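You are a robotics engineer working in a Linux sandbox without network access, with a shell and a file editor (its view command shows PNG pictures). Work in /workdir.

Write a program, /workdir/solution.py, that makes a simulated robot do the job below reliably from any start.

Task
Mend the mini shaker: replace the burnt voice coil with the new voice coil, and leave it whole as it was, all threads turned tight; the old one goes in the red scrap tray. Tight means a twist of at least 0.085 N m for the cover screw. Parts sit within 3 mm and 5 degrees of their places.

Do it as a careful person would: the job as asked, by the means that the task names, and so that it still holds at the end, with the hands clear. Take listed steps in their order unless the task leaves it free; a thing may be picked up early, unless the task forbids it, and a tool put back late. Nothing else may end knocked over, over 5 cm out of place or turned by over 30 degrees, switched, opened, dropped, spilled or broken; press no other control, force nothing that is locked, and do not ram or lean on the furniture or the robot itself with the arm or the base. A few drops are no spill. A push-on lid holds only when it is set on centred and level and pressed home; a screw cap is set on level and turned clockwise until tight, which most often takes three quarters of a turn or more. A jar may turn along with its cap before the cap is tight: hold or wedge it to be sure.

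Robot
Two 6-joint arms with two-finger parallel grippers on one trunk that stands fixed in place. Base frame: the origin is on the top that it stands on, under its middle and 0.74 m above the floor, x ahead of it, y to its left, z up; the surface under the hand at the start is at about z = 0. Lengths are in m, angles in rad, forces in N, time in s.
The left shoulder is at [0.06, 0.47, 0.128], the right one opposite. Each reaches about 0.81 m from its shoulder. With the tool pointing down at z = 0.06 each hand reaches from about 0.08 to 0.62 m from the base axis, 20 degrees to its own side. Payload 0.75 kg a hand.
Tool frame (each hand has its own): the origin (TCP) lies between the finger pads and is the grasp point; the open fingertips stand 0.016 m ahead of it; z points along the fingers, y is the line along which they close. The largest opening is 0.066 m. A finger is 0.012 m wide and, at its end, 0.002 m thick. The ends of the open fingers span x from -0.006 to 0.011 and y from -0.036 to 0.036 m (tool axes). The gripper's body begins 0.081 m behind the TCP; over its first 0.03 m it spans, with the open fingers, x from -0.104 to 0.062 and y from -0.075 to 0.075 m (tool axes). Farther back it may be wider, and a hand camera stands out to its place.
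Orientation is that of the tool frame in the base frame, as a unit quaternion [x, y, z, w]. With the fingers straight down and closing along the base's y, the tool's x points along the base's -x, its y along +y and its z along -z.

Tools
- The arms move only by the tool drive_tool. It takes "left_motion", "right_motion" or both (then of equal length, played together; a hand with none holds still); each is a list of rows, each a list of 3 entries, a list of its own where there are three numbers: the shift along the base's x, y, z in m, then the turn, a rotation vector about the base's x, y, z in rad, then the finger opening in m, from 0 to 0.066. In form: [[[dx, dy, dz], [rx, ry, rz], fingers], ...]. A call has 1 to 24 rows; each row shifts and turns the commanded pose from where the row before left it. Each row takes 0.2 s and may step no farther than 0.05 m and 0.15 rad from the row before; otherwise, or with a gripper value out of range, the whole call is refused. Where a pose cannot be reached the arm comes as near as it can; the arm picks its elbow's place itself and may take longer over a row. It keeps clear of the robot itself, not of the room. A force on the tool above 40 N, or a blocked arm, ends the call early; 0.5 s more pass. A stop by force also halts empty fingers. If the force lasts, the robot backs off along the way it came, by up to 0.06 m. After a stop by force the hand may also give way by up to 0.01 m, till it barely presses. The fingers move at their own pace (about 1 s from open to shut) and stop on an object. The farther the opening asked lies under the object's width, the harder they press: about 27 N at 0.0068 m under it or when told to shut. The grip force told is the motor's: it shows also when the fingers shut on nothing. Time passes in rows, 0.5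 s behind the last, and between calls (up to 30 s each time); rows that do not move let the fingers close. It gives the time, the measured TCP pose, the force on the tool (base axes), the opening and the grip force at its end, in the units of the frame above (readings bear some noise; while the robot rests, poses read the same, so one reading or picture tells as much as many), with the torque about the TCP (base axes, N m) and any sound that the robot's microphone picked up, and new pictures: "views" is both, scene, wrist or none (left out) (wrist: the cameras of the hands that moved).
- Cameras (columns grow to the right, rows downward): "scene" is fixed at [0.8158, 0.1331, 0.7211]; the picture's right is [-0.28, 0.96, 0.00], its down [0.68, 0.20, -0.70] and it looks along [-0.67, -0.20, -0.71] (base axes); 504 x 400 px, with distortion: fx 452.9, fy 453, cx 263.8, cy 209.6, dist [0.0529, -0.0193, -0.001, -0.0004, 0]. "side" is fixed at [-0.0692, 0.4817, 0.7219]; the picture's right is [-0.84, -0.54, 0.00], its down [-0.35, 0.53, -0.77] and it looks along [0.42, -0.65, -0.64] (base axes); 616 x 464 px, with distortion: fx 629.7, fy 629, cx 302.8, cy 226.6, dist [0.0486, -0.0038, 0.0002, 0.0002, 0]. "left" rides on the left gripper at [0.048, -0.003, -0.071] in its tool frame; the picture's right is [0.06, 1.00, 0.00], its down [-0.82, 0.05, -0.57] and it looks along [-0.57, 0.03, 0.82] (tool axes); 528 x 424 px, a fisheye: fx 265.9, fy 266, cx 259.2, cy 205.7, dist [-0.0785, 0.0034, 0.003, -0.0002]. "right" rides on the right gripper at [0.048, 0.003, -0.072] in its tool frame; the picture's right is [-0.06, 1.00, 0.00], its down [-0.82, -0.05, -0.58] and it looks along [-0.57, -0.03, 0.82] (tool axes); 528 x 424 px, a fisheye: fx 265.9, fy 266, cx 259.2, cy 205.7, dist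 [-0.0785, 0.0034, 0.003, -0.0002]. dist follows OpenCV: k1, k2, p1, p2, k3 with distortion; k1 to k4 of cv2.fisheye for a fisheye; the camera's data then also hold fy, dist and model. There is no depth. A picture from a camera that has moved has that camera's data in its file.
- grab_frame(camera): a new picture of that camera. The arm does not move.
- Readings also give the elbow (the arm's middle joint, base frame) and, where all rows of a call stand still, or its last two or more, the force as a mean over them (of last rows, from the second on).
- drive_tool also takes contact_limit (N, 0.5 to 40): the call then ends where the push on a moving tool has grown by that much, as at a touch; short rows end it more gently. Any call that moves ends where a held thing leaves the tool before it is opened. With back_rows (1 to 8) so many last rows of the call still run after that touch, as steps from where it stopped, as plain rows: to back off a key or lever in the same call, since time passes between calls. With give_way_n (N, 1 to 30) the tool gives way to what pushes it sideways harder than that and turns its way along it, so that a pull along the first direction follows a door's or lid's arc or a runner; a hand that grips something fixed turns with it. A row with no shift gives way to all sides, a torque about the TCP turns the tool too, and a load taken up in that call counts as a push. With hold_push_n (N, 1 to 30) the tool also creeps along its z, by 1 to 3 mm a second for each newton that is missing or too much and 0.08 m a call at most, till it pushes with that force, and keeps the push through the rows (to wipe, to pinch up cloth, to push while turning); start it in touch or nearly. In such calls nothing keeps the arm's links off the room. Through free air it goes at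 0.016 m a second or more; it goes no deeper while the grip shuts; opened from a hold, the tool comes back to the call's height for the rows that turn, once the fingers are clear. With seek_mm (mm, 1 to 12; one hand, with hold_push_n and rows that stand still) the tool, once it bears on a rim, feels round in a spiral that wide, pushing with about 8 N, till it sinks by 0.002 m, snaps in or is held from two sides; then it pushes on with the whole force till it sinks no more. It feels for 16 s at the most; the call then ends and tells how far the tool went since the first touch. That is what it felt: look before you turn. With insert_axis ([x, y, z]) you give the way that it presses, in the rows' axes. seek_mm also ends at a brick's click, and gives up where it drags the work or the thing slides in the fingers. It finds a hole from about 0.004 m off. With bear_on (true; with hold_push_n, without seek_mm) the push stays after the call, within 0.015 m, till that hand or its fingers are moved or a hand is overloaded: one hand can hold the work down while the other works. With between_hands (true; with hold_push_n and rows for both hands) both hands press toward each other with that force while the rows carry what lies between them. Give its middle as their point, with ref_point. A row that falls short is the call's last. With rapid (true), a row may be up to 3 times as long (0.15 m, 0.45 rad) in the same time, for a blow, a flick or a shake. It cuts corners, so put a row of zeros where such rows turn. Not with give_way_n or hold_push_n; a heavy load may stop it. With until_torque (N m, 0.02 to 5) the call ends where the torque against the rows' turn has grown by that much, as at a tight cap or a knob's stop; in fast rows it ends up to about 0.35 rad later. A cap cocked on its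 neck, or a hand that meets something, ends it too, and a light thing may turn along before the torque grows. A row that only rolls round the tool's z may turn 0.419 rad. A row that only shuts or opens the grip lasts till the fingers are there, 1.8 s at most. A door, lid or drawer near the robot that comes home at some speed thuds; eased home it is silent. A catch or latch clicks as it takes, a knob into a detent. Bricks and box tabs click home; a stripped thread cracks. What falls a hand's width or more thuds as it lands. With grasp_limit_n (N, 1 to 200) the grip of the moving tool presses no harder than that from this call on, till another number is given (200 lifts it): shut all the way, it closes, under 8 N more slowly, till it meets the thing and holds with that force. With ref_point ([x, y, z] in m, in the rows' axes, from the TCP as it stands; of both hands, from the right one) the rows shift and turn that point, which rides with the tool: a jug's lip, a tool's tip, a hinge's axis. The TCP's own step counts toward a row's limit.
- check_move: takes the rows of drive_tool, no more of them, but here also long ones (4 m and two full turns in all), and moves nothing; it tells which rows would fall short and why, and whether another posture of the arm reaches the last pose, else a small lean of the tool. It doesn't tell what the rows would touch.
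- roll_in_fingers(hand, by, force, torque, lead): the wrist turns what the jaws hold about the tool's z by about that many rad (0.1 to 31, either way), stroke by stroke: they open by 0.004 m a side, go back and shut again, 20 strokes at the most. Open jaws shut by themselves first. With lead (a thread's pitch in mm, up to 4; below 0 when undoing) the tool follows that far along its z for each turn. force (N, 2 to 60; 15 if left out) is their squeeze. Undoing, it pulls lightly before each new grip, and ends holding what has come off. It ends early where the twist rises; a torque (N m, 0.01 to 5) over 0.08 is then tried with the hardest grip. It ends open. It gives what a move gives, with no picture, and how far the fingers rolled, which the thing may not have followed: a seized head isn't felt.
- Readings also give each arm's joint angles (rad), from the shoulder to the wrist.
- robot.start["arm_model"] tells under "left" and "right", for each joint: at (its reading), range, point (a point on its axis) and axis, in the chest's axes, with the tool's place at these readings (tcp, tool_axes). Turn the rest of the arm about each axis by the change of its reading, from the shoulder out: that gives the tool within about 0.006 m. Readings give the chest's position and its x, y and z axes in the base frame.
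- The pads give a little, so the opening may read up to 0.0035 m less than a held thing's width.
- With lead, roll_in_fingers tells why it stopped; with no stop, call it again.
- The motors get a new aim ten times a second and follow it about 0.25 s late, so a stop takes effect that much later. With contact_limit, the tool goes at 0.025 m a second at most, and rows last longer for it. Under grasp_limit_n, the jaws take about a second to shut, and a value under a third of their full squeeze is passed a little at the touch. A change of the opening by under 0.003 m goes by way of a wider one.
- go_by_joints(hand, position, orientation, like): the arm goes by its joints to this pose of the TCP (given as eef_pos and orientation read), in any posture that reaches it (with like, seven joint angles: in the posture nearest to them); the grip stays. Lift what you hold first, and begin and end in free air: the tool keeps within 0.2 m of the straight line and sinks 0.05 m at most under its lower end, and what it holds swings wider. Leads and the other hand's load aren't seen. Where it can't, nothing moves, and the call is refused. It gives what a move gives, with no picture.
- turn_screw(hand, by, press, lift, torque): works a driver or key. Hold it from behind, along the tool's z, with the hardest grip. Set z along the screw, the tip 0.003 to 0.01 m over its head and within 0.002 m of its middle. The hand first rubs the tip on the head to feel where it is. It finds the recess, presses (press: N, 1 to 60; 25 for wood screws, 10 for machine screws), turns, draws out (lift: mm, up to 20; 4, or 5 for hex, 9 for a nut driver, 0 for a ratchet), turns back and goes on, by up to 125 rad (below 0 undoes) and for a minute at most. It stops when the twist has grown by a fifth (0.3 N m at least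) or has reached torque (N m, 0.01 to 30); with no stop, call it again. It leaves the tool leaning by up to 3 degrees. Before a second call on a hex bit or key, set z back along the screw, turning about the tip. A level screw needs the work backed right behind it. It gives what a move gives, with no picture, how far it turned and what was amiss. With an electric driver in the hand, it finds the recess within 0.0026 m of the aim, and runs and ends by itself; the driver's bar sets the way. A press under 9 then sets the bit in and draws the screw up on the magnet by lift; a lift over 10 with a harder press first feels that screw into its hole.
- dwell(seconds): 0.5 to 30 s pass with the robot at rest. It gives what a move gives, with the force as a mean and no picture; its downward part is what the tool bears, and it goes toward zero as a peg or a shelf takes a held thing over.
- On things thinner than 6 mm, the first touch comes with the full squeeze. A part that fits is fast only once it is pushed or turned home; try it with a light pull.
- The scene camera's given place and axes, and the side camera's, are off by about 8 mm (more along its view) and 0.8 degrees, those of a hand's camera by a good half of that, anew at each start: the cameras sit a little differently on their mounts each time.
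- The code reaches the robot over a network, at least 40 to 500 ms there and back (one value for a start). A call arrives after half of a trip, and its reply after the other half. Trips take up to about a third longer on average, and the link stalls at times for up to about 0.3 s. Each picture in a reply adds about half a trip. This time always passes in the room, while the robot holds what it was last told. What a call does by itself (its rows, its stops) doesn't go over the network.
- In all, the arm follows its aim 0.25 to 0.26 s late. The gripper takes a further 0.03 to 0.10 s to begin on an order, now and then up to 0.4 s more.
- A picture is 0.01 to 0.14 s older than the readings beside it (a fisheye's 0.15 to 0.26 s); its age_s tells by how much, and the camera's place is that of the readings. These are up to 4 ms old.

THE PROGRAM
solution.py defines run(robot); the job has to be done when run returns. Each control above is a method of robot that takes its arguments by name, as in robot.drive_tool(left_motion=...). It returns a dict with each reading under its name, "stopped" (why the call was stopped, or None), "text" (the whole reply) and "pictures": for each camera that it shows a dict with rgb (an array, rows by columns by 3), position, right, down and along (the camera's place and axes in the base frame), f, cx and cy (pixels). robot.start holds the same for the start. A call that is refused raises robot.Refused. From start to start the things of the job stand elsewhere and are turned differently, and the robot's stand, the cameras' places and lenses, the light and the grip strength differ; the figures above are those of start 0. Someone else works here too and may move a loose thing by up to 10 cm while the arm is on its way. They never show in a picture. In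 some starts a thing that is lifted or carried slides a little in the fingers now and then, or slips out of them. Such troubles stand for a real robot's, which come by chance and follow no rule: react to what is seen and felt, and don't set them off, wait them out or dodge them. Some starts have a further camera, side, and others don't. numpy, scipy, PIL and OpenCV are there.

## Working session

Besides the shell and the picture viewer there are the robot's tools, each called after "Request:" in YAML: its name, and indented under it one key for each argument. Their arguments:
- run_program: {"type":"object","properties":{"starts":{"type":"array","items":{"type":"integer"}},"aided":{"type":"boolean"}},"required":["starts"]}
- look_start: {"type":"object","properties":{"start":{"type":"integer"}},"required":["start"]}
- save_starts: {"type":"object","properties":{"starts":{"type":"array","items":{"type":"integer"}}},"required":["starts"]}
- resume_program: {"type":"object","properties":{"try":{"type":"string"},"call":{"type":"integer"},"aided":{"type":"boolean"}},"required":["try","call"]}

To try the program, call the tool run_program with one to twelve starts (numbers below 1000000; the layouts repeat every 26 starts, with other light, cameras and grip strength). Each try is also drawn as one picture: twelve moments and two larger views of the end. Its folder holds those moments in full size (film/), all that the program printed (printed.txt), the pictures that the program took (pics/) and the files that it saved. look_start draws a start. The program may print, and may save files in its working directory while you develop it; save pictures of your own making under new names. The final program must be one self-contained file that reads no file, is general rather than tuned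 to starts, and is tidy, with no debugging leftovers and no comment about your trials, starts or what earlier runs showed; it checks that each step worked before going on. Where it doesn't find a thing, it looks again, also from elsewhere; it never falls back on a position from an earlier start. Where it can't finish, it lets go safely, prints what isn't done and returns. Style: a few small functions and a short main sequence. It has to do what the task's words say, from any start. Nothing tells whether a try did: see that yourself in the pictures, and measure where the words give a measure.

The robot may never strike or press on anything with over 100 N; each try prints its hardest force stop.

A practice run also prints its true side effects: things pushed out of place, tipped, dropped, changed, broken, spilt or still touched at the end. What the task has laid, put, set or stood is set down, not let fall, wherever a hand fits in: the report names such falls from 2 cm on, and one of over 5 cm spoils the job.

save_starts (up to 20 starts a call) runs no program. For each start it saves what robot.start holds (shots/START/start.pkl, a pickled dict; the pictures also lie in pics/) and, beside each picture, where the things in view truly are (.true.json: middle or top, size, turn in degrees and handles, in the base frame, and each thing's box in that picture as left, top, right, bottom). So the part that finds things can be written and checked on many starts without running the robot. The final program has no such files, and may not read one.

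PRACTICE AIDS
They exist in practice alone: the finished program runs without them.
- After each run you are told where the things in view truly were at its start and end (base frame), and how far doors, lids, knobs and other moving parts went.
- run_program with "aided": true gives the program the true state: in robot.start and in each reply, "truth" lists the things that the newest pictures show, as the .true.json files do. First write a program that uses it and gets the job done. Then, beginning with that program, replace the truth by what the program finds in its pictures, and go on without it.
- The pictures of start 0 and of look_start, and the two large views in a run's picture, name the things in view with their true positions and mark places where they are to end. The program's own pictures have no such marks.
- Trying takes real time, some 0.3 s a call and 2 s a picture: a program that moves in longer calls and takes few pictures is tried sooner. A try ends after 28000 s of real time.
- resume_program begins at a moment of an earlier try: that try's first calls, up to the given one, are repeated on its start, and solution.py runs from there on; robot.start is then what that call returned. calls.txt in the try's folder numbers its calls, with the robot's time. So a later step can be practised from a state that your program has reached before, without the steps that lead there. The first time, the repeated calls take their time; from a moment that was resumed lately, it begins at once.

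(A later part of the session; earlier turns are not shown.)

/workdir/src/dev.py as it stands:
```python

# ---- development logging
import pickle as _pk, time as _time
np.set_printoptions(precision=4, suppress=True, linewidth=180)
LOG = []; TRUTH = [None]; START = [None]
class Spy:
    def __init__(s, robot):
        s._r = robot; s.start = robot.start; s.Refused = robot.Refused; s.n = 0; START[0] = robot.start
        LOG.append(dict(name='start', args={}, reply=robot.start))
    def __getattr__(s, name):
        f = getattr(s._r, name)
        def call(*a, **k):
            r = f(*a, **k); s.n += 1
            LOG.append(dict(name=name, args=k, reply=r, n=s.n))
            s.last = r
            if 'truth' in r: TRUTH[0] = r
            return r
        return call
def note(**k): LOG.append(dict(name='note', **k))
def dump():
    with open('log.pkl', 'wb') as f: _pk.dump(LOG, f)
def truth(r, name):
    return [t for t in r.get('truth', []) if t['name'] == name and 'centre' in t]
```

View /workdir/tmp/m.png

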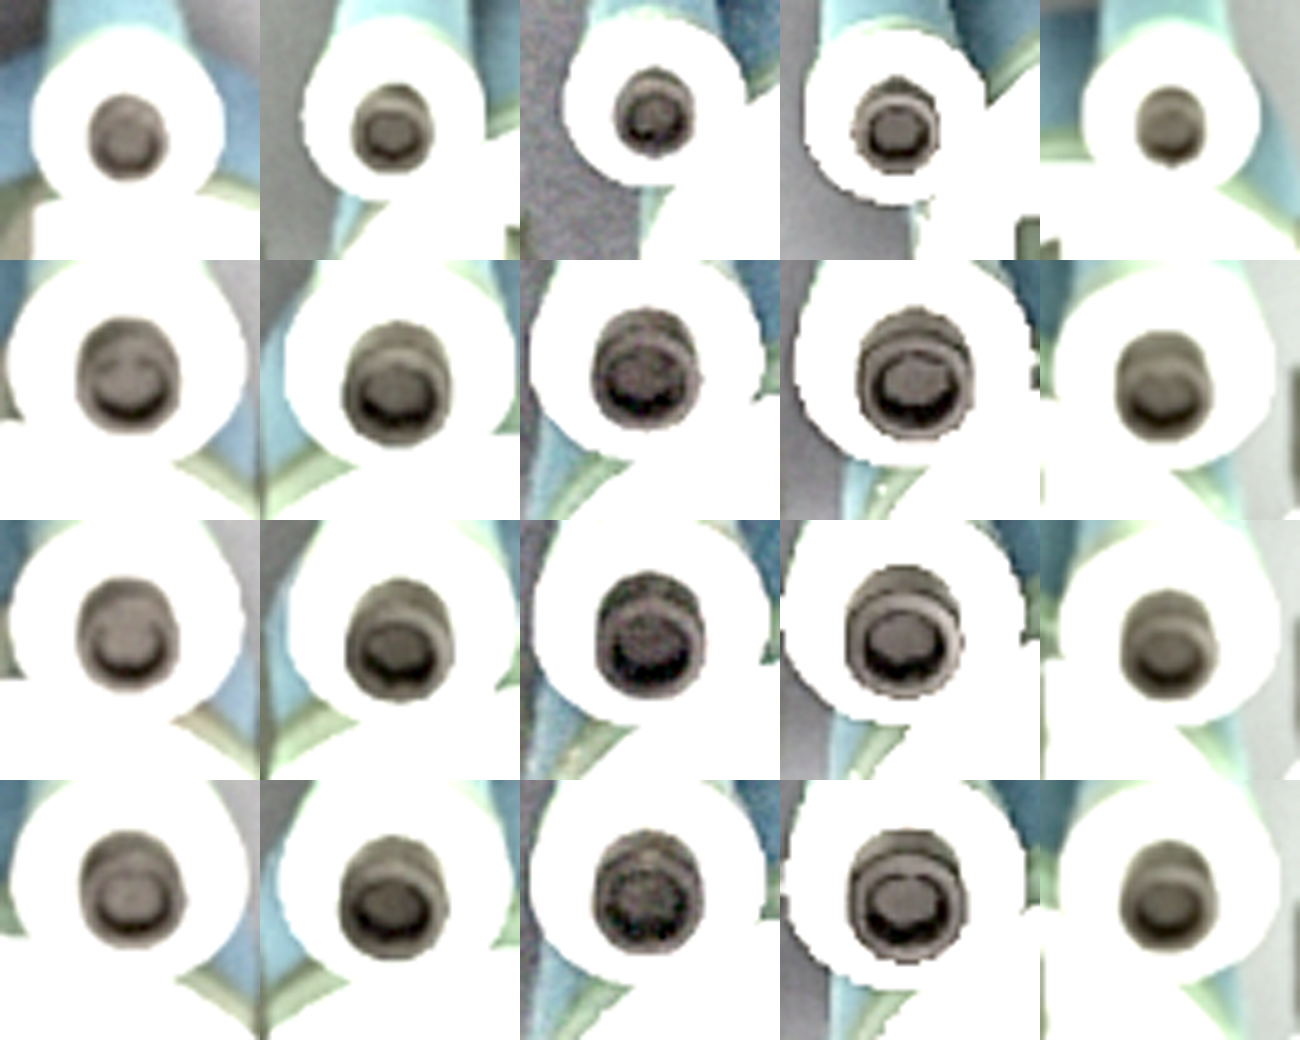

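```bash
cd /workdir && cat b.sh && wc -l src/*.py && cat src/kin.py
```

```text
#!/bin/bash
cd /workdir/src; cat kin.py vis.py models.py hand.py dev.py "$@" > ../solution.py; python3 -m py_compile ../solution.py
   23 src/dev.py
   23 src/e1.py
   49 src/e2.py
   17 src/e3.py
   32 src/e4.py
   13 src/e5.py
   25 src/e6.py
   40 src/e7.py
   69 src/ex.py
  176 src/hand.py
  106 src/kin.py
   59 src/models.py
  223 src/vis.py
   27 src/x1.py
  882 total
import cv2
import numpy as np
from scipy import ndimage
from scipy.optimize import least_squares
from scipy.spatial.transform import Rotation

# ---------------------------------------------------------------- rigid motions

UP = np.array([0.0, 0.0, 1.0])


def rot(vector):
    return Rotation.from_rotvec(vector).as_matrix()


def rotvec(matrix):
    return Rotation.from_matrix(matrix[:3, :3]).as_rotvec()


def pose(position=(0, 0, 0), turn=np.eye(3)):
    frame = np.eye(4)
    frame[:3, :3], frame[:3, 3] = turn, position
    return frame


def inv(frame):
    return pose(-frame[:3, :3].T @ frame[:3, 3], frame[:3, :3].T)


def apply(frame, points):
    return np.asarray(points, float) @ frame[:3, :3].T + frame[:3, 3]


def nudge(frame, step):
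    """The frame shifted by step[:3] and turned about its origin by step[3:], in the outer axes."""
    return pose(frame[:3, 3] + step[:3], rot(step[3:]) @ frame[:3, :3])


def gap(target, frame):
    """The step that nudges frame onto target."""
    return np.r_[target[:3, 3] - frame[:3, 3], rotvec(target[:3, :3] @ frame[:3, :3].T)]


def upright(position, yaw=0.0):
    return pose(position, rot(UP * yaw))


def hanging(position, yaw=0.0, pitch=0.0):
    """A tool pose with the fingers down; pitch swings the fingertips away from the camera's side."""
    return pose(position, rot(UP * yaw) @ rot([0, np.pi - pitch, 0]))


def yaw_of(frame):
    return np.arctan2(-frame[0, 1], frame[1, 1])


def wrap(angle, period=2 * np.pi):
    return (angle + period / 2) % period - period / 2


def unit(vector):
    return vector / np.maximum(np.linalg.norm(vector, axis=-1, keepdims=True), 1e-12)


class Chain:
    """The kinematics of one arm, from the robot's own description of it."""

    def __init__(self, start, side):
        model = start["arm_model"][side]
        chest = pose(start["chest position"])
        self.used = [i for i, (low, high) in enumerate(model["range"]) if high > low]
        self.zero = np.array(model["at"])[self.used]
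        self.limits = np.array(model["range"])[self.used]
        self.points = apply(chest, np.array(model["point"])[self.used])
        self.axes = unit(np.array(model["axis"])[self.used])
        self.tool = chest @ pose(model["tcp"], Rotation.from_matrix(np.array(model["tool_axes"]).T).as_matrix())
        self.shoulder = self.points[1]

    def links(self, q):
        """The tool's pose, and each joint's point and axis."""
        frame, points, axes = np.eye(4), [], []
        for point, axis, turn in zip(self.points, self.axes, rot(self.axes * (q - self.zero)[:, None])):
            points.append(apply(frame, point))
            axes.append(frame[:3, :3] @ axis)
            frame = frame @ pose(point - turn @ point, turn)
        return frame @ self.tool, np.array(points), np.array(axes)

    def forward(self, q):
        return self.links(q)[0]

    def jacobian(self, q):
        tool, points, axes = self.links(q)
        return tool, np.vstack([np.cross(axes, tool[:3, 3] - points).T, axes.T])

    def inverse(self, target, seed, margin=0.02):
        """The joint angles near seed that reach target, or None."""
        q = np.array(seed, float)
        for _ in range(40):
            tool, jacobian = self.jacobian(q)
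            error = gap(target, tool)
            if np.abs(error).max() < 2e-6:
                inside = (q > self.limits[:, 0] + margin) & (q < self.limits[:, 1] - margin)
                return q if inside.all() else None
            step = np.linalg.solve(jacobian.T @ jacobian + 1e-6 * np.eye(6), jacobian.T @ error)
            q += step * min(1.0, 0.4 / np.abs(step).max())
        return None
```

```bash
cd /workdir && cat src/vis.py src/models.py
```

```text
# ---------------------------------------------------------------- pictures

MAT = (0.55, 0.65, 0.55)  # every picture is scaled so that the bench mat has this colour


def mat_colour(rgb):
    lit = rgb[rgb[..., 1] > 0.2]
    green = lit[:, 1] / np.maximum(lit[:, ::2].max(1), 0.05)
    return np.median(lit[np.abs(green - np.percentile(green, 85)) < 0.04], axis=0)


class View:
    """One picture of a hand's fisheye camera; frame is the camera's pose in the base frame."""

    def __init__(self, picture):
        raw = np.asarray(picture["rgb"])[:, :, :3].astype(np.float32) / 255
        self.rgb = raw * (MAT / mat_colour(cv2.blur(raw, (5, 5))[::3, ::3])).astype(np.float32)
        self.glare = (raw[..., 1] > 0.97) & (raw.min(2) > 0.8)
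        axes = np.array([picture["right"], picture["down"], picture["along"]], float).T
        self.frame = self.told = pose(picture["position"], Rotation.from_matrix(axes).as_matrix())
        self.focal = np.array([picture["f"], picture.get("fy", picture["f"])])
        self.centre = np.array([picture["cx"], picture["cy"]])
        self.dist = np.array(picture.get("dist", np.zeros(4)), float)
        rows, columns = np.indices(self.glare.shape)
        self.hidden = np.hypot(columns - self.centre[0], rows - self.centre[1]) > 0.97 * self.focal[0]

    def bend(self, angle):
        return angle * (1 + sum(k * angle ** (2 * i + 2) for i, k in enumerate(self.dist)))

    def pixels(self, points):
        """Where points given in the camera's own axes show."""
        aside = np.maximum(np.hypot(points[..., 0], points[..., 1]), 1e-9)
        radius = self.bend(np.minimum(np.arctan2(aside, points[..., 2]), 1.6))
        return points[..., :2] * (radius / aside)[..., None] * self.focal + self.centre

    def project(self, points):
        return self.pixels(apply(inv(self.frame), points))

    def rays(self, pixels):
        """The directions of pixels in the camera's own axes."""
        flat = (np.asarray(pixels, float) - self.centre) / self.focal
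        radius = np.maximum(np.linalg.norm(flat, axis=-1), 1e-9)
        table = np.linspace(0, 1.6, 800)
        angle = np.interp(radius, self.bend(table), table)
        return np.concatenate([flat * (np.sin(angle) / radius)[..., None], np.cos(angle)[..., None]], -1)

    def on_level(self, pixels, height):
        """Where the rays of pixels meet the level plane at that height."""
        rays = self.rays(pixels) @ self.frame[:3, :3].T
        reach = (height - self.frame[2, 3]) / np.minimum(rays[..., 2], -0.02)
        return self.frame[:3, 3] + rays * reach[..., None]

    def sample(self, pixels, image=None):
        image = self.rgb if image is None else image
        flat = np.asarray(pixels, np.float32).reshape(-1, 2)
        planes = image.reshape(image.shape[:2] + (-1,))
        values = [ndimage.map_coordinates(planes[..., i], flat[:, ::-1].T, order=1, mode="nearest")
                  for i in range(planes.shape[2])]
        return np.stack(values, -1).reshape(np.shape(pixels)[:-1] + image.shape[2:])

    def shows(self, pixels):
        column, row = np.moveaxis(np.round(pixels).astype(int), -1, 0)
        height, width = self.hidden.shape
        inside = (column > 0) & (column < width - 1) & (row > 0) & (row < height - 1)
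        return inside & ~self.hidden[row.clip(0, height - 1), column.clip(0, width - 1)]


# ---------------------------------------------------------------- models and their fit to a picture


class Drum:
    """An upright cylinder of a model, with a bore if it is a ring; tones are (top, side, bore's wall)."""

    def __init__(self, x, y, radius, low, high, tones, bore=0.0):
        self.middle, self.radius, self.bore = np.array([x, y]), radius, bore
        self.low, self.high, self.tones = low, high, tones

    def span(self, eye, rays, radius):
        """Where rays enter and leave the endless cylinder of that radius."""
        start = eye[:2] - self.middle
        a = np.maximum((rays[:, :2] ** 2).sum(1), 1e-12)
        b = rays[:, :2] @ start
        square = b * b - a * (start @ start - radius ** 2)
        root = np.sqrt(np.maximum(square, 0))
        return np.where(square > 0, (-b - root) / a, np.inf), np.where(square > 0, (-b + root) / a, -np.inf)

    def hit(self, eye, rays):
        """The distance along each ray, and which of the tones it meets."""
        levels = (np.array([[self.low], [self.high]]) - eye[2]) / np.where(rays[:, 2] == 0, 1e-9, rays[:, 2])
        enter, leave = self.span(eye, rays, self.radius)
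        face = (enter > levels.min(0)).astype(int)
        enter, leave = np.maximum(enter, levels.min(0)), np.minimum(leave, levels.max(0))
        if self.bore:
            hole_in, hole_out = self.span(eye, rays, self.bore)
            through = (enter > hole_in) & (enter < hole_out)
            enter, face = np.where(through, hole_out, enter), np.where(through, 2, face)
        return np.where((enter < leave) & (enter > 0), enter, np.inf), face

    def edges(self, eye, spacing):
        """Points on the rims and outlines, and the direction of the edge at each."""
        points, along = [], []
        for radius in filter(None, (self.radius, self.bore)):
            angles = np.linspace(0, 2 * np.pi, int(np.clip(2 * np.pi * radius / spacing, 16, 100)), endpoint=False)
            out = np.c_[np.cos(angles), np.sin(angles), 0 * angles]
            for height in (self.low, self.high):
                points.append(np.r_[self.middle, height] + radius * out)
                along.append(np.cross(UP, out))
        towards = eye[:2] - self.middle
        count = int((self.high - self.low) / spacing)
        if count and np.hypot(*towards) > 1.1 * self.radius:
            for sign in (-1, 1):
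                angle = np.arctan2(towards[1], towards[0]) + sign * np.arccos(self.radius / np.hypot(*towards))
                foot = self.middle + self.radius * np.array([np.cos(angle), np.sin(angle)])
                points.append(np.c_[np.tile(foot, (count, 1)), np.linspace(self.low, self.high, count + 2)[1:-1]])
                along.append(np.tile(UP, (count, 1)))
        return np.vstack(points), np.vstack(along)


class Slab:
    """An upright box of a model; tones are (top, side)."""

    def __init__(self, x, y, half_x, half_y, low, high, tones, yaw=0.0):
        self.corners = np.array([[x - half_x, y - half_y, low], [x + half_x, y + half_y, high]])
        self.tones, self.turn = tones, rot(UP * yaw)

    def hit(self, eye, rays):
        rays = rays @ self.turn
        walls = (self.corners[:, None] - eye @ self.turn) / np.where(rays == 0, 1e-9, rays)
        enter, leave = walls.min(0).max(1), walls.max(0).min(1)
        return np.where((enter < leave) & (enter > 0), enter, np.inf), (walls.min(0).argmax(1) < 2).astype(int)

    def edges(self, eye, spacing):
        points, along = [], []
        for axis in (0, 1):
            ends = self.corners[:, axis]
            run = np.linspace(*ends, int((ends[1] - ends[0]) / spacing / 2) + 2)[1:-1]
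            for across in self.corners[:, 1 - axis]:
                for height in self.corners[:, 2]:
                    line = np.full((len(run), 3), height)
                    line[:, axis], line[:, 1 - axis] = run, across
                    points.append(line)
                    along.append(np.tile(np.eye(3)[axis], (len(run), 1)))
        return np.vstack(points) @ self.turn.T, np.vstack(along) @ self.turn.T


def trace(scene, rays):
    """For rays from the camera into a scene of (solids, pose in the camera's axes): the depth, tone and owner met."""
    depth, owner = np.full(len(rays), np.inf), np.full(len(rays), -1)
    tone = np.tile(MAT, (len(rays), 1))
    for index, (solids, frame) in enumerate(scene):
        eye, local = inv(frame)[:3, 3], rays @ frame[:3, :3]
        for solid in solids:
            reach, face = solid.hit(eye, local)
            nearer = reach < depth
            depth[nearer], owner[nearer] = reach[nearer], index
            tone[nearer] = np.array(solid.tones, float)[face[nearer]]
    return depth, tone, owner


def outline(view, solids, frame, others, spacing=0.002):
    """The model's edges that should show: their points, pixels, normals in the picture and change of tone."""
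    parts = [solid.edges(inv(frame)[:3, 3], spacing) for solid in solids]
    points, along = (np.vstack(column) for column in zip(*parts))
    seen = apply(frame, points)
    pixels = view.pixels(seen)
    normals = unit(view.pixels(apply(frame, points + 1e-4 * along)) - pixels)[:, ::-1] * [1, -1]
    scene = [(solids, frame)] + list(others)
    depth = trace(scene, unit(seen))[0]
    keep = (depth > np.linalg.norm(seen, axis=1) - 0.0008) & view.shows(pixels + 3 * normals) & view.shows(pixels - 3 * normals)
    index = np.flatnonzero(keep)
    probes = pixels[index] + np.array([-2.2, -0.3, 0.3, 2.2])[:, None, None] * normals[index]
    tones = trace(scene, view.rays(probes.reshape(-1, 2)))[1].reshape(4, -1, 3)
    change = tones[2] - tones[1]
    clean = np.abs(tones[0] - tones[1]).sum(1) + np.abs(tones[3] - tones[2]).sum(1) < 0.25 * np.abs(change).sum(1)
    good = clean & (np.linalg.norm(change, axis=1) > 0.2)
    return points[index[good]], pixels[index[good]], normals[index[good]], change[good]


def find_edges(view, pixels, normals, change, reach):
    """How far along its normal each edge truly lies, and its strength as a share of the expected one."""
    steps = np.arange(-reach - 2, reach + 2.01, 0.5)
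    where = pixels[:, None] + steps[None, :, None] * normals[:, None]
    profile = np.einsum("nsc,nc->ns", view.sample(where), change / (change ** 2).sum(1, keepdims=True))
    slope = ndimage.gaussian_filter1d(profile, 1.4, axis=1, order=1, mode="nearest") * 7
    slope[~view.shows(where)] = 0
    peak = 4 + (np.minimum(slope, 0.9 + 0.1 * slope) * np.exp(-0.35 * (steps / reach) ** 2))[:, 4:-4].argmax(1)
    rows = np.arange(len(peak))
    for _ in range(2):
        peak = np.clip(peak + slope[rows[:, None], peak[:, None] + [-1, 0, 1]].argmax(1) - 1, 1, len(steps) - 2)
    before, at, after = (slope[rows, peak + k] for k in (-1, 0, 1))
    shift = np.clip(0.5 * (before - after) / np.minimum(before - 2 * at + after, -1e-9), -1, 1)
    return steps[peak] + 0.5 * shift, at


def fit_pose(view, solids, frame, spread, others=(), reaches=(8, 4, 2, 2), pivot=(0, 0, 0)):
    """Fits a model, whose pose in the camera's axes is about frame, to the picture's edges.

    spread tells how far the pose may be off, along and about the model's own axes at pivot. Gives the pose,
    the share of the expected edges that were found there, and how well the picture alone pins the pose down.
    """
    centre, step = pose(pivot), np.zeros(6)
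    placed = lambda step: frame @ centre @ pose(step[:3], rot(step[3:])) @ inv(centre)
    prior = np.diag(1 / np.square(spread))
    for reach in reaches:
        points, pixels, normals, change = outline(view, solids, placed(step), others)
        if len(points) < 12:
            return frame, 0.0, np.zeros((6, 6))
        offset, strength = find_edges(view, pixels, normals, change, reach)
        misfit = lambda step: ((view.pixels(apply(placed(step), points)) - pixels) * normals).sum(1) - offset
        slopes = np.array([(misfit(step + 1e-6 * axis) + offset) / 1e-6 for axis in np.eye(6)]).T
        slopes = np.c_[slopes, -change.mean(1)]
        begin, bloom = step.copy(), 0.0
        for width in np.array([3, 2, 1.4, 1, 1]) * max(0.4, reach / 6):
            residual = slopes @ np.r_[step - begin, bloom] - offset
            weight = (strength > 0.25) / (1 + (residual / width) ** 2) / (2 * width) ** 2
            evidence = slopes.T @ (slopes * weight[:, None])
            normal = evidence + np.diag(np.r_[np.diag(prior), 1 / 0.3 ** 2])
            pull = slopes.T @ (weight * residual) + np.r_[prior @ step, (bloom - 0.3) / 0.3 ** 2]
            update = np.linalg.solve(normal, pull)
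            step, bloom = step - update[:6], bloom - update[6]
    return placed(step), np.mean((strength > 0.25) & (np.abs(residual) < 0.8)), evidence[:6, :6]


# ---------------------------------------------------------------- the things of the job

WHITE, PALE, BLACK, VOID = (.88, .88, .88), (.55, .62, .55), (.19, .18, .19), (.05, .05, .05)
SLATE, NAVY, STEEL, RED = (.35, .42, .5), (.11, .16, .18), (.78, .76, .74), (.62, .2, .19)
BRASS, DULL_BRASS, COPPER, DULL_COPPER = (.8, .63, .23), (.47, .32, .08), (.86, .58, .24), (.42, .22, .05)
BURNT, SOOT = (.2, .15, .13), (.1, .08, .06)
SCREW_X, DOWEL_Y, SIDES = 0.044, 0.041, (1, -1)

# The shaker's parts are modelled where they sit in it: z from the bench up, x along the line of the screws.
BODY = [Slab(0, 0, 0.0601, 0.0601, 0, 0.0083, (BLACK, BLACK)),
        Drum(0, 0, 0.036, 0.008, 0.062, (SLATE, NAVY, VOID), 0.018),
        Drum(0, 0, 0.0362, 0.062, 0.067, (STEEL, NAVY, SOOT), 0.0307),
        Drum(0, 0, 0.0181, 0.008, 0.043, (VOID, VOID)), Drum(0, 0, 0.0108, 0.043, 0.058, (STEEL, VOID))]
BODY += [Drum(s * SCREW_X, 0, 0.0085, 0.008, 0.067, (SLATE, NAVY, VOID), 0.003) for s in SIDES]
BODY += [Drum(s * SCREW_X, 0, 0.0031, 0.008, 0.06, (VOID, VOID)) for s in SIDES]
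BODY += [Drum(0, s * DOWEL_Y, 0.007, 0.047, 0.067, (SLATE, NAVY)) for s in SIDES]
COVER = [Drum(0, 0, 0.0361, 0.067, 0.075, (WHITE, PALE, PALE), 0.0113),
         Drum(0, 0, 0.018, 0.075, 0.091, (WHITE, WHITE, BLACK), 0.0113)]
COVER += [Drum(s * SCREW_X, 0, 0.00925, 0.067, 0.075, (WHITE, PALE)) for s in SIDES]
COVER += [Drum(0, s * DOWEL_Y, 0.0071, 0.067, 0.073, (WHITE, PALE)) for s in SIDES]
RING = [Drum(0, 0, 0.0291, 0.062, 0.0668, (BRASS, DULL_BRASS, DULL_BRASS), 0.0239),
        Drum(0, 0, 0.0101, 0.062, 0.0823, (BRASS, DULL_BRASS, SOOT), 0.0067)]
RING += [Slab(0.017, 0, 0.0075, 0.003, 0.062, 0.0665, (BRASS, DULL_BRASS), k * np.pi / 3) for k in range(6)]
TRAY = [Slab(0, 0, 0.07, 0.055, 0, 0.004, (RED, RED))]
TRAY += [Slab(s * 0.0675, 0, 0.0025, 0.055, 0, 0.03, (RED, RED)) for s in SIDES]
TRAY += [Slab(0, s * 0.0525, 0.07, 0.0025, 0, 0.03, (RED, RED)) for s in SIDES]


def coil(light, dark):
    return [Drum(0, 0, 0.0162, 0.0455, 0.058, (light, dark)), Drum(0, 0, 0.0145, 0.058, 0.0625, (light, light)),
            Drum(0, 0, 0.0059, 0.0625, 0.103, (light, dark))]


def screw(side, rise=0.0):
    return [Drum(side * SCREW_X, 0, 0.0048, 0.075 + rise, 0.0805 + rise, (VOID, VOID)),
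            Drum(side * SCREW_X, 0, 0.003, 0.06 + rise, 0.075 + rise, (VOID, VOID))]


def hue(rgb):
    """0 for red, 1 for yellow; and how strong that colour is."""
    red, green, blue = np.moveaxis(np.asarray(rgb), -1, 0)
    return (green - blue) / np.maximum(red - blue, 1e-3), (red - blue) / (red + blue + 0.1)


def warm(least, most):
    def test(rgb):
        shade, strength = hue(rgb)
        return (shade > least) & (shade < most) & (strength > 0.3)
    return test


def dark(rgb):
    return np.max(rgb, axis=-1) < 0.3


def white(rgb):
    return (np.min(rgb, axis=-1) > 0.62) & (rgb[..., 1] < 1.07 * np.maximum(rgb[..., 0], rgb[..., 2]))
```

```bash
cd /workdir && cat src/hand.py src/dev.py; cat tmp/lib.py; cat tmp/ov.py
```

```text
# ---------------------------------------------------------------- one hand

WIDE = 0.066
ROLL = np.eye(6)[5]
PLAY = np.array([0.001, 0.0115, 0.006, 0.0, 0.0, 0.0])  # half the joints' dead bands


class Trouble(Exception):
    pass


class Hand:
    """An arm with its camera. Poses are true ones: the readings, corrected by what the camera has seen."""

    def __init__(self, robot, side):
        self.robot, self.side = robot, side
        self.chain = Chain(robot.start, side)
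        self.offsets, self.fix, self.sightings = np.zeros(6), np.eye(4), []
        self.sag, self.grip = np.zeros(6), WIDE
        self.read(robot.start)
        self.command = self.chain.forward(self.q)
        self.mount = self.told_mount = inv(self.command) @ View(robot.start["pictures"][side]).told

    def read(self, reply):
        self.reply, self.width = reply, reply[self.side + "_gripper_width"]
        self.force = np.array(reply[self.side + "_contact_force"])
        self.q = np.array(reply[self.side + "_joint angles"])[self.chain.used]
        tool, jacobian = self.chain.jacobian(self.q)
        miss = np.array(reply[self.side + "_eef_pos"]) - tool[:3, 3]
        self.q += jacobian[:3].T @ np.linalg.solve(jacobian[:3] @ jacobian[:3].T + 0.1 * np.eye(3), miss)
        return reply

    @property
    def at(self):
        return self.fix @ self.chain.forward(self.q + self.offsets)

    @property
    def slack(self):
        """How far each joint's command is ahead of the joint, its sag aside."""
        return self.chain.inverse(self.command, self.q, -1.0) - self.q - self.sag

    def joints_for(self, target, seed=None):
        q = self.chain.inverse(inv(self.fix) @ target, (self.q if seed is None else seed) + self.offsets, -1.0)
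        if q is None or (q - self.offsets < self.chain.limits[:, 0] + 0.04).any() \
                or (q - self.offsets > self.chain.limits[:, 1] - 0.04).any():
            return None
        return q - self.offsets

    def heading(self, point):
        return np.arctan2(*(np.asarray(point) - self.chain.shoulder)[1::-1])

    def jump(self, target):
        """Goes by the joints, which also makes the commanded pose a known one."""
        self.command = target
        like = np.insert(self.joints_for(target), 2, 0.0)
        self.read(self.robot.go_by_joints(hand=self.side, position=target[:3, 3].tolist(), like=like.tolist(),
                                          orientation=Rotation.from_matrix(target[:3, :3]).as_quat().tolist()))

    def drive(self, steps, grip=None, **options):
        self.grip = self.grip if grip is None else grip
        rows = [[step[:3].tolist(), step[3:].tolist(), float(self.grip)] for step in steps]
        reply = self.read(self.robot.drive_tool(**{self.side + "_motion": rows}, **options))
        for step in steps:
            self.command = nudge(self.command, step)
        if reply["stopped"]:
            self.command = self.chain.forward(self.q)
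        return reply["stopped"]

    def send(self, aims, grip=None, **options):
        """Commands the joints along aims. Gives what stopped it, if anything."""
        frames = [self.command] + [self.chain.forward(q + self.sag) for q in aims]
        return self.drive([gap(after, before) for before, after in zip(frames, frames[1:])], grip, **options)

    def roll(self, angle, step=0.41, **options):
        count = int(np.ceil(abs(angle) / step))
        return self.drive([np.r_[0, 0, 0, self.command[:3, 2] * angle / count]] * count, **options)

    def open_to(self, grip, **options):
        self.drive([np.zeros(6)], grip, **options)
        return self.width

    def move(self, target, stride=0.03, grip=None, free=True, wiggle=True, **options):
        """A straight move, with each joint's dead band taken up first. Gives what stopped it, if anything."""
        begin, whole = self.at, gap(target, self.at)
        count = int(max(1, np.ceil(np.linalg.norm(whole[:3]) / stride), np.ceil(np.linalg.norm(whole[3:]) / 0.11)))
        path, aims, slack = [self.q], [], self.slack
        for k in range(1, count + 1):
            path.append(self.joints_for(nudge(begin, whole * k / count), path[-1]))
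            if path[-1] is None:
                raise Trouble(f"the {self.side} hand can't reach {target[:3, 3].round(3)}")
            change = path[-1] - path[-2]
            slack = np.where(np.abs(change) > 0.0006 / count, np.sign(change) * PLAY, np.clip(slack, -PLAY, PLAY))
            aims += [path[0] + slack] * (k == 1) + [path[-1] + slack]
        aims += [aims[-1] + 0.03 * ROLL, aims[-1]] * wiggle
        for first in range(0, len(aims), 24):
            if self.send(aims[first:first + 24], grip, **options):
                return self.reply["stopped"]
        if free:
            moved = (np.sign(self.q - path[0]) == np.sign(slack)) & (np.abs(self.q - path[0]) > 0.003)
            self.sag += self.slack - np.where(moved, slack, np.clip(self.slack, -PLAY, PLAY))
        return None

    def relax(self, grip=None, rows=1):
        self.send([self.q] * rows, grip)

    def trim(self, target):
        """Takes out a small sideways miss with the wrist alone, whose joints have next to no dead band."""
        weight = np.array([1, 1, 0.1, 0.02, 0.02, 0.02])
        jacobian = self.chain.jacobian(self.q + self.offsets)[1][:, 3:] * weight[:, None]
        aim = self.q + np.r_[0, 0, 0, np.linalg.lstsq(jacobian, gap(target, self.at) * weight, rcond=None)[0]]
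        self.send([aim, aim + 0.03 * ROLL, aim])
        self.sag[3:] += self.slack[3:]

    def settle(self, target, aside=0.0004, height=0.001, tries=7):
        for _ in range(tries):
            miss = gap(target, self.at)
            if abs(miss[2]) > height or np.hypot(*miss[:2]) > 0.003 or np.linalg.norm(miss[3:]) > 0.02:
                self.move(target, 0.01)
            elif np.hypot(*miss[:2]) > aside or np.abs(self.slack).max() > 0.005:
                self.trim(target)
            else:
                break

    def fingers(self, opening=None):
        """The two fingers' outlines in the tool frame."""
        half = FINGER + [0, (self.width if opening is None else opening) / 2, 0]
        return [half * [1, sign, 1] for sign in (-1, 1)]

    def look(self, mask=True):
        view = View(self.robot.grab_frame(camera=self.side)["pictures"][self.side])
        self.q = self.chain.inverse(view.told @ inv(self.told_mount), self.q, -1.0)
        view.frame = self.at @ self.mount
        cover = np.zeros(view.hidden.shape, np.uint8)
        for finger, edge in zip(self.fingers(), (-99, 999)):
            line = np.vstack([np.linspace(a, b, 8) for a, b in zip(finger, finger[1:])])
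            line = view.pixels(apply(inv(self.mount), line))
            corners = np.vstack([line, [line[-1, 0], 999], [edge, 999], [edge, line[0, 1]]])
            cv2.fillPoly(cover, [np.round(corners).astype(np.int32)], 1)
        view.hidden |= mask & ndimage.binary_dilation(cover, iterations=2)
        return view

    def find_mount(self, view):
        """Finds where the camera truly sits on the hand, from the open fingers' edges. Gives the share found."""
        runs = [(1, 0.15, 0.92, 14), (2, 0.18, 0.82, 10), (3, 0.04, 0.7, 18)]
        points, along = [], []
        for finger, sign in zip(self.fingers(), (-1, 1)):
            for k, begin, end, count in runs:
                points.append(finger[k] + np.linspace(begin, end, count)[:, None] * (finger[k + 1] - finger[k]))
                along.append(np.tile(sign * unit(finger[k + 1] - finger[k]), (count, 1)))
        points, along, step = np.vstack(points), np.vstack(along), np.zeros(6)
        seen = lambda step, points: view.pixels(apply(inv(nudge(self.told_mount, step)), points))
        for reach in (32, 20, 12, 6, 3, 2):
            pixels = seen(step, points)
            normals = unit(seen(step, points + 1e-4 * along) - pixels)[:, ::-1] * [1, -1]
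            offset, strength = find_edges(view, pixels, normals, np.full((len(points), 3), -0.4), reach)
            misfit = lambda step: np.r_[(((seen(step, points) - pixels) * normals).sum(1) - offset) * (strength > 0.4),
                                        step / np.repeat([0.004, 0.005], 3) * 0.15]
            result = least_squares(misfit, step, loss="cauchy", f_scale=max(0.4, reach / 5), x_scale=1e-3)
            step = result.x
        self.mount = nudge(self.told_mount, step)
        return np.mean((strength > 0.4) & (np.abs(result.fun[:-6]) < 0.7))

    def learn(self, camera):
        """Takes in a sighting of the camera's true pose."""
        tool = camera @ inv(self.mount)
        self.sightings.append((self.q, tool))
        rows, values = [np.eye(6) / 0.05], [-self.offsets / 0.05]
        for q, seen in self.sightings[-40:]:
            expected, jacobian = self.chain.jacobian(q + self.offsets)
            weight = 1 / np.repeat([0.001, 0.004], 3)
            rows.append(jacobian * weight[:, None])
            values.append(gap(seen, expected) * weight)
        self.offsets = self.offsets + np.linalg.lstsq(np.vstack(rows), np.concatenate(values), rcond=None)[0]
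        self.fix = tool @ inv(self.chain.forward(self.q + self.offsets))

# ---- development logging
import pickle as _pk, time as _time
np.set_printoptions(precision=4, suppress=True, linewidth=180)
LOG = []; TRUTH = [None]; START = [None]
class Spy:
    def __init__(s, robot):
        s._r = robot; s.start = robot.start; s.Refused = robot.Refused; s.n = 0; START[0] = robot.start
        LOG.append(dict(name='start', args={}, reply=robot.start))
    def __getattr__(s, name):
        f = getattr(s._r, name)
        def call(*a, **k):
            r = f(*a, **k); s.n += 1
            LOG.append(dict(name=name, args=k, reply=r, n=s.n))
            s.last = r
            if 'truth' in r: TRUTH[0] = r
            return r
        return call
def note(**k): LOG.append(dict(name='note', **k))
def dump():
    with open('log.pkl', 'wb') as f: _pk.dump(LOG, f)
def truth(r, name):
    return [t for t in r.get('truth', []) if t['name'] == name and 'centre' in t]
import pickle,sys,glob
for f in ('kin','vis','models'): exec(open(f'/workdir/src/{f}.py').read())
np.set_printoptions(precision=3, suppress=True, linewidth=200)
from scipy.spatial import cKDTree
def views(run):
    L=pickle.load(open(run+'/log.pkl','rb')); out=[]; last=None
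    for e in L:
        if e['name']=='grab_frame': last=e
        elif e['name']=='note' and 'view' in e:
            v=View(last["reply"]["pictures"][e["side"]]); v.frame=e["view"]; v.hidden=e['hidden']; v.truth=last['reply'].get('truth',[]); v.n=last['n']; v.at=e['at']; v.mount=e['mount']; v.note=e; out.append(v)
    return out
def true(v,name):
    t=[t for t in v.truth if t['name']==name and 'centre' in t]
    return t[0] if t else None
def draw(v,pts,box=None,sc=4):
    im=cv2.resize((v.rgb[:,:,::-1].clip(0,1)*255).astype(np.uint8),None,fx=sc,fy=sc,interpolation=cv2.INTER_CUBIC)
    for p,c in pts:
        for q in p: cv2.circle(im,tuple(np.round((q+.5)*sc-.5).astype(int)),1,c,-1)
    if box is not None:
        im=cv2.copyMakeBorder(im,800,800,800,800,cv2.BORDER_CONSTANT); b=(np.array(box)*sc+800).astype(int); im=im[b[1]:b[3],b[0]:b[2]]
    return im
def show(v,m,T,half=90,sc=3,others=(),z=.06):
    P,px,N,ch=outline(v,m,T,others); off,st=find_edges(v,px,N,ch,2); c=np.round(v.pixels(apply(T,[0,0,z])))
    ok=(st>.25)&(abs(off)<.8)
    return draw(v,[(px[ok],(0,255,0)),(px[~ok],(0,0,255))],np.r_[c-half,c+half],sc)
def sheet(ims,cols,name='/workdir/tmp/m.png'):
    h=max(i.shape[0] for i in ims); w=max(i.shape[1] for i in ims); W=np.zeros((h*((len(ims)+cols-1)//cols),w*cols,3),np.uint8)
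    for j,i in enumerate(ims): W[j//cols*h:j//cols*h+i.shape[0],j%cols*w:j%cols*w+i.shape[1]]=i
    cv2.imwrite(name,W)
def allpts(m,T): return np.vstack([s.edges(inv(T)[:3,3],.002)[0] for s in m])
def bundle(model,g,free,data,reaches=(4,3,3,2,2,2,2),prior=None):
    bloom=np.zeros(1)
    for it,reach in enumerate(reaches):
        H=np.zeros((len(free)+1,)*2); b=np.zeros(len(free)+1); keep=[]; rr=[]
        for d in data:
            v,T,kind=d[:3]; m=model(g,kind); ms=[model({**g,k:g[k]+1e-7},kind) for k in free]
            P,px,N,ch=outline(v,m,T,[]); off,st=find_edges(v,px,N,ch,reach); ok=st>.25
            P,px,N,ch,off=P[ok],px[ok],N[ok],ch[ok],off[ok]
            A=allpts(m,T); idx=cKDTree(A).query(P)[1]; Jg=[]
            for mk in ms:
                Ak=allpts(mk,T); Jg.append(((v.pixels(apply(T,Ak[idx]))-px)*N).sum(1)/1e-7*1e-3 if len(Ak)==len(A) else 0*off)
            Jb=-ch.mean(1)[:,None]; Jg=np.c_[np.array(Jg).T,Jb]
            Jp=np.array([((v.pixels(apply(T@pose(e[:3]*1e-6,rot(e[3:]*1e-6)),P))-px)*N).sum(1)/1e-6 for e in np.eye(6)]).T
            r=off-Jb@bloom; w=1/(1+(r/(1.0 if it<2 else .3))**2); rr.append(r)
            Hpp=np.linalg.inv(Jp.T@(Jp*w[:,None])+np.diag(.04/np.square(prior if prior is not None else np.repeat([.01,.1],3)))); Hpg=Jp.T@(Jg*w[:,None]); bp=Jp.T@(w*r)
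            H+=Jg.T@(Jg*w[:,None])-Hpg.T@Hpp@Hpg; b+=Jg.T@(w*r)-Hpg.T@Hpp@bp; keep.append((Hpp,Hpg,bp))
        C=np.linalg.inv(H+1e-1*np.eye(len(b))); x=C@b
        for k,dx in zip(free,x): g[k]+=dx*1e-3
        bloom+=x[len(free):]
        for d,(Hpp,Hpg,bp) in zip(data,keep): s=Hpp@(bp-Hpg@x); d[1]=d[1]@pose(s[:3],rot(s[3:]))
    print('mad %.3f'%np.median(np.abs(np.concatenate(rr))),{k:round(float(g[k])*1e3,2) for k in free},bloom)
    print('sd',dict(zip(free,np.round(.2*np.sqrt(np.diag(C)),2).tolist())))
    return g
import json,glob,numpy as np
from PIL import Image
for s in range(26):
    T={}
    for c in ['scene','side','left','right']:
        try: d=json.load(open(f'shots/{s}/pics/000_{c}.true.json'))
        except: continue
        for t in d['things']:
            if 'centre' in t: T.setdefault(t['name'],[]); 
            if 'centre' in t and not any(t['centre']==u['centre'] for u in T[t['name']]): T[t['name']].append(t)
    o=f'{s:2d} '
    for n in ['mini shaker body','new voice coil','red scrap tray','t-handle hex key','spares board','shaker leaflet']:
        for t in T.get(n,[]): o+=f"{n[:6]} {t['centre'][0]:.3f},{t['centre'][1]:.3f},{t['centre'][2]:.3f}@{t['yaw']:.0f} | "
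    print(o, [k for k in T if k not in ['mini shaker body','new voice coil','red scrap tray','t-handle hex key','spares board','shaker leaflet','flexure ring','shaker cover','cover screw','burnt voice coil']])
ims=[Image.open(f'shots/{s}/pics/000_scene.png') for s in range(26)]
print([i.size for i in ims])
for k in range(3):
    W=Image.new('RGB',(504*3,400*3))
    for j,i in enumerate(ims[k*9:k*9+9]): W.paste(i.resize((504,400)),((j%3)*504,(j//3)*400))
    W.save(f'tmp/sc{k}.png')
```

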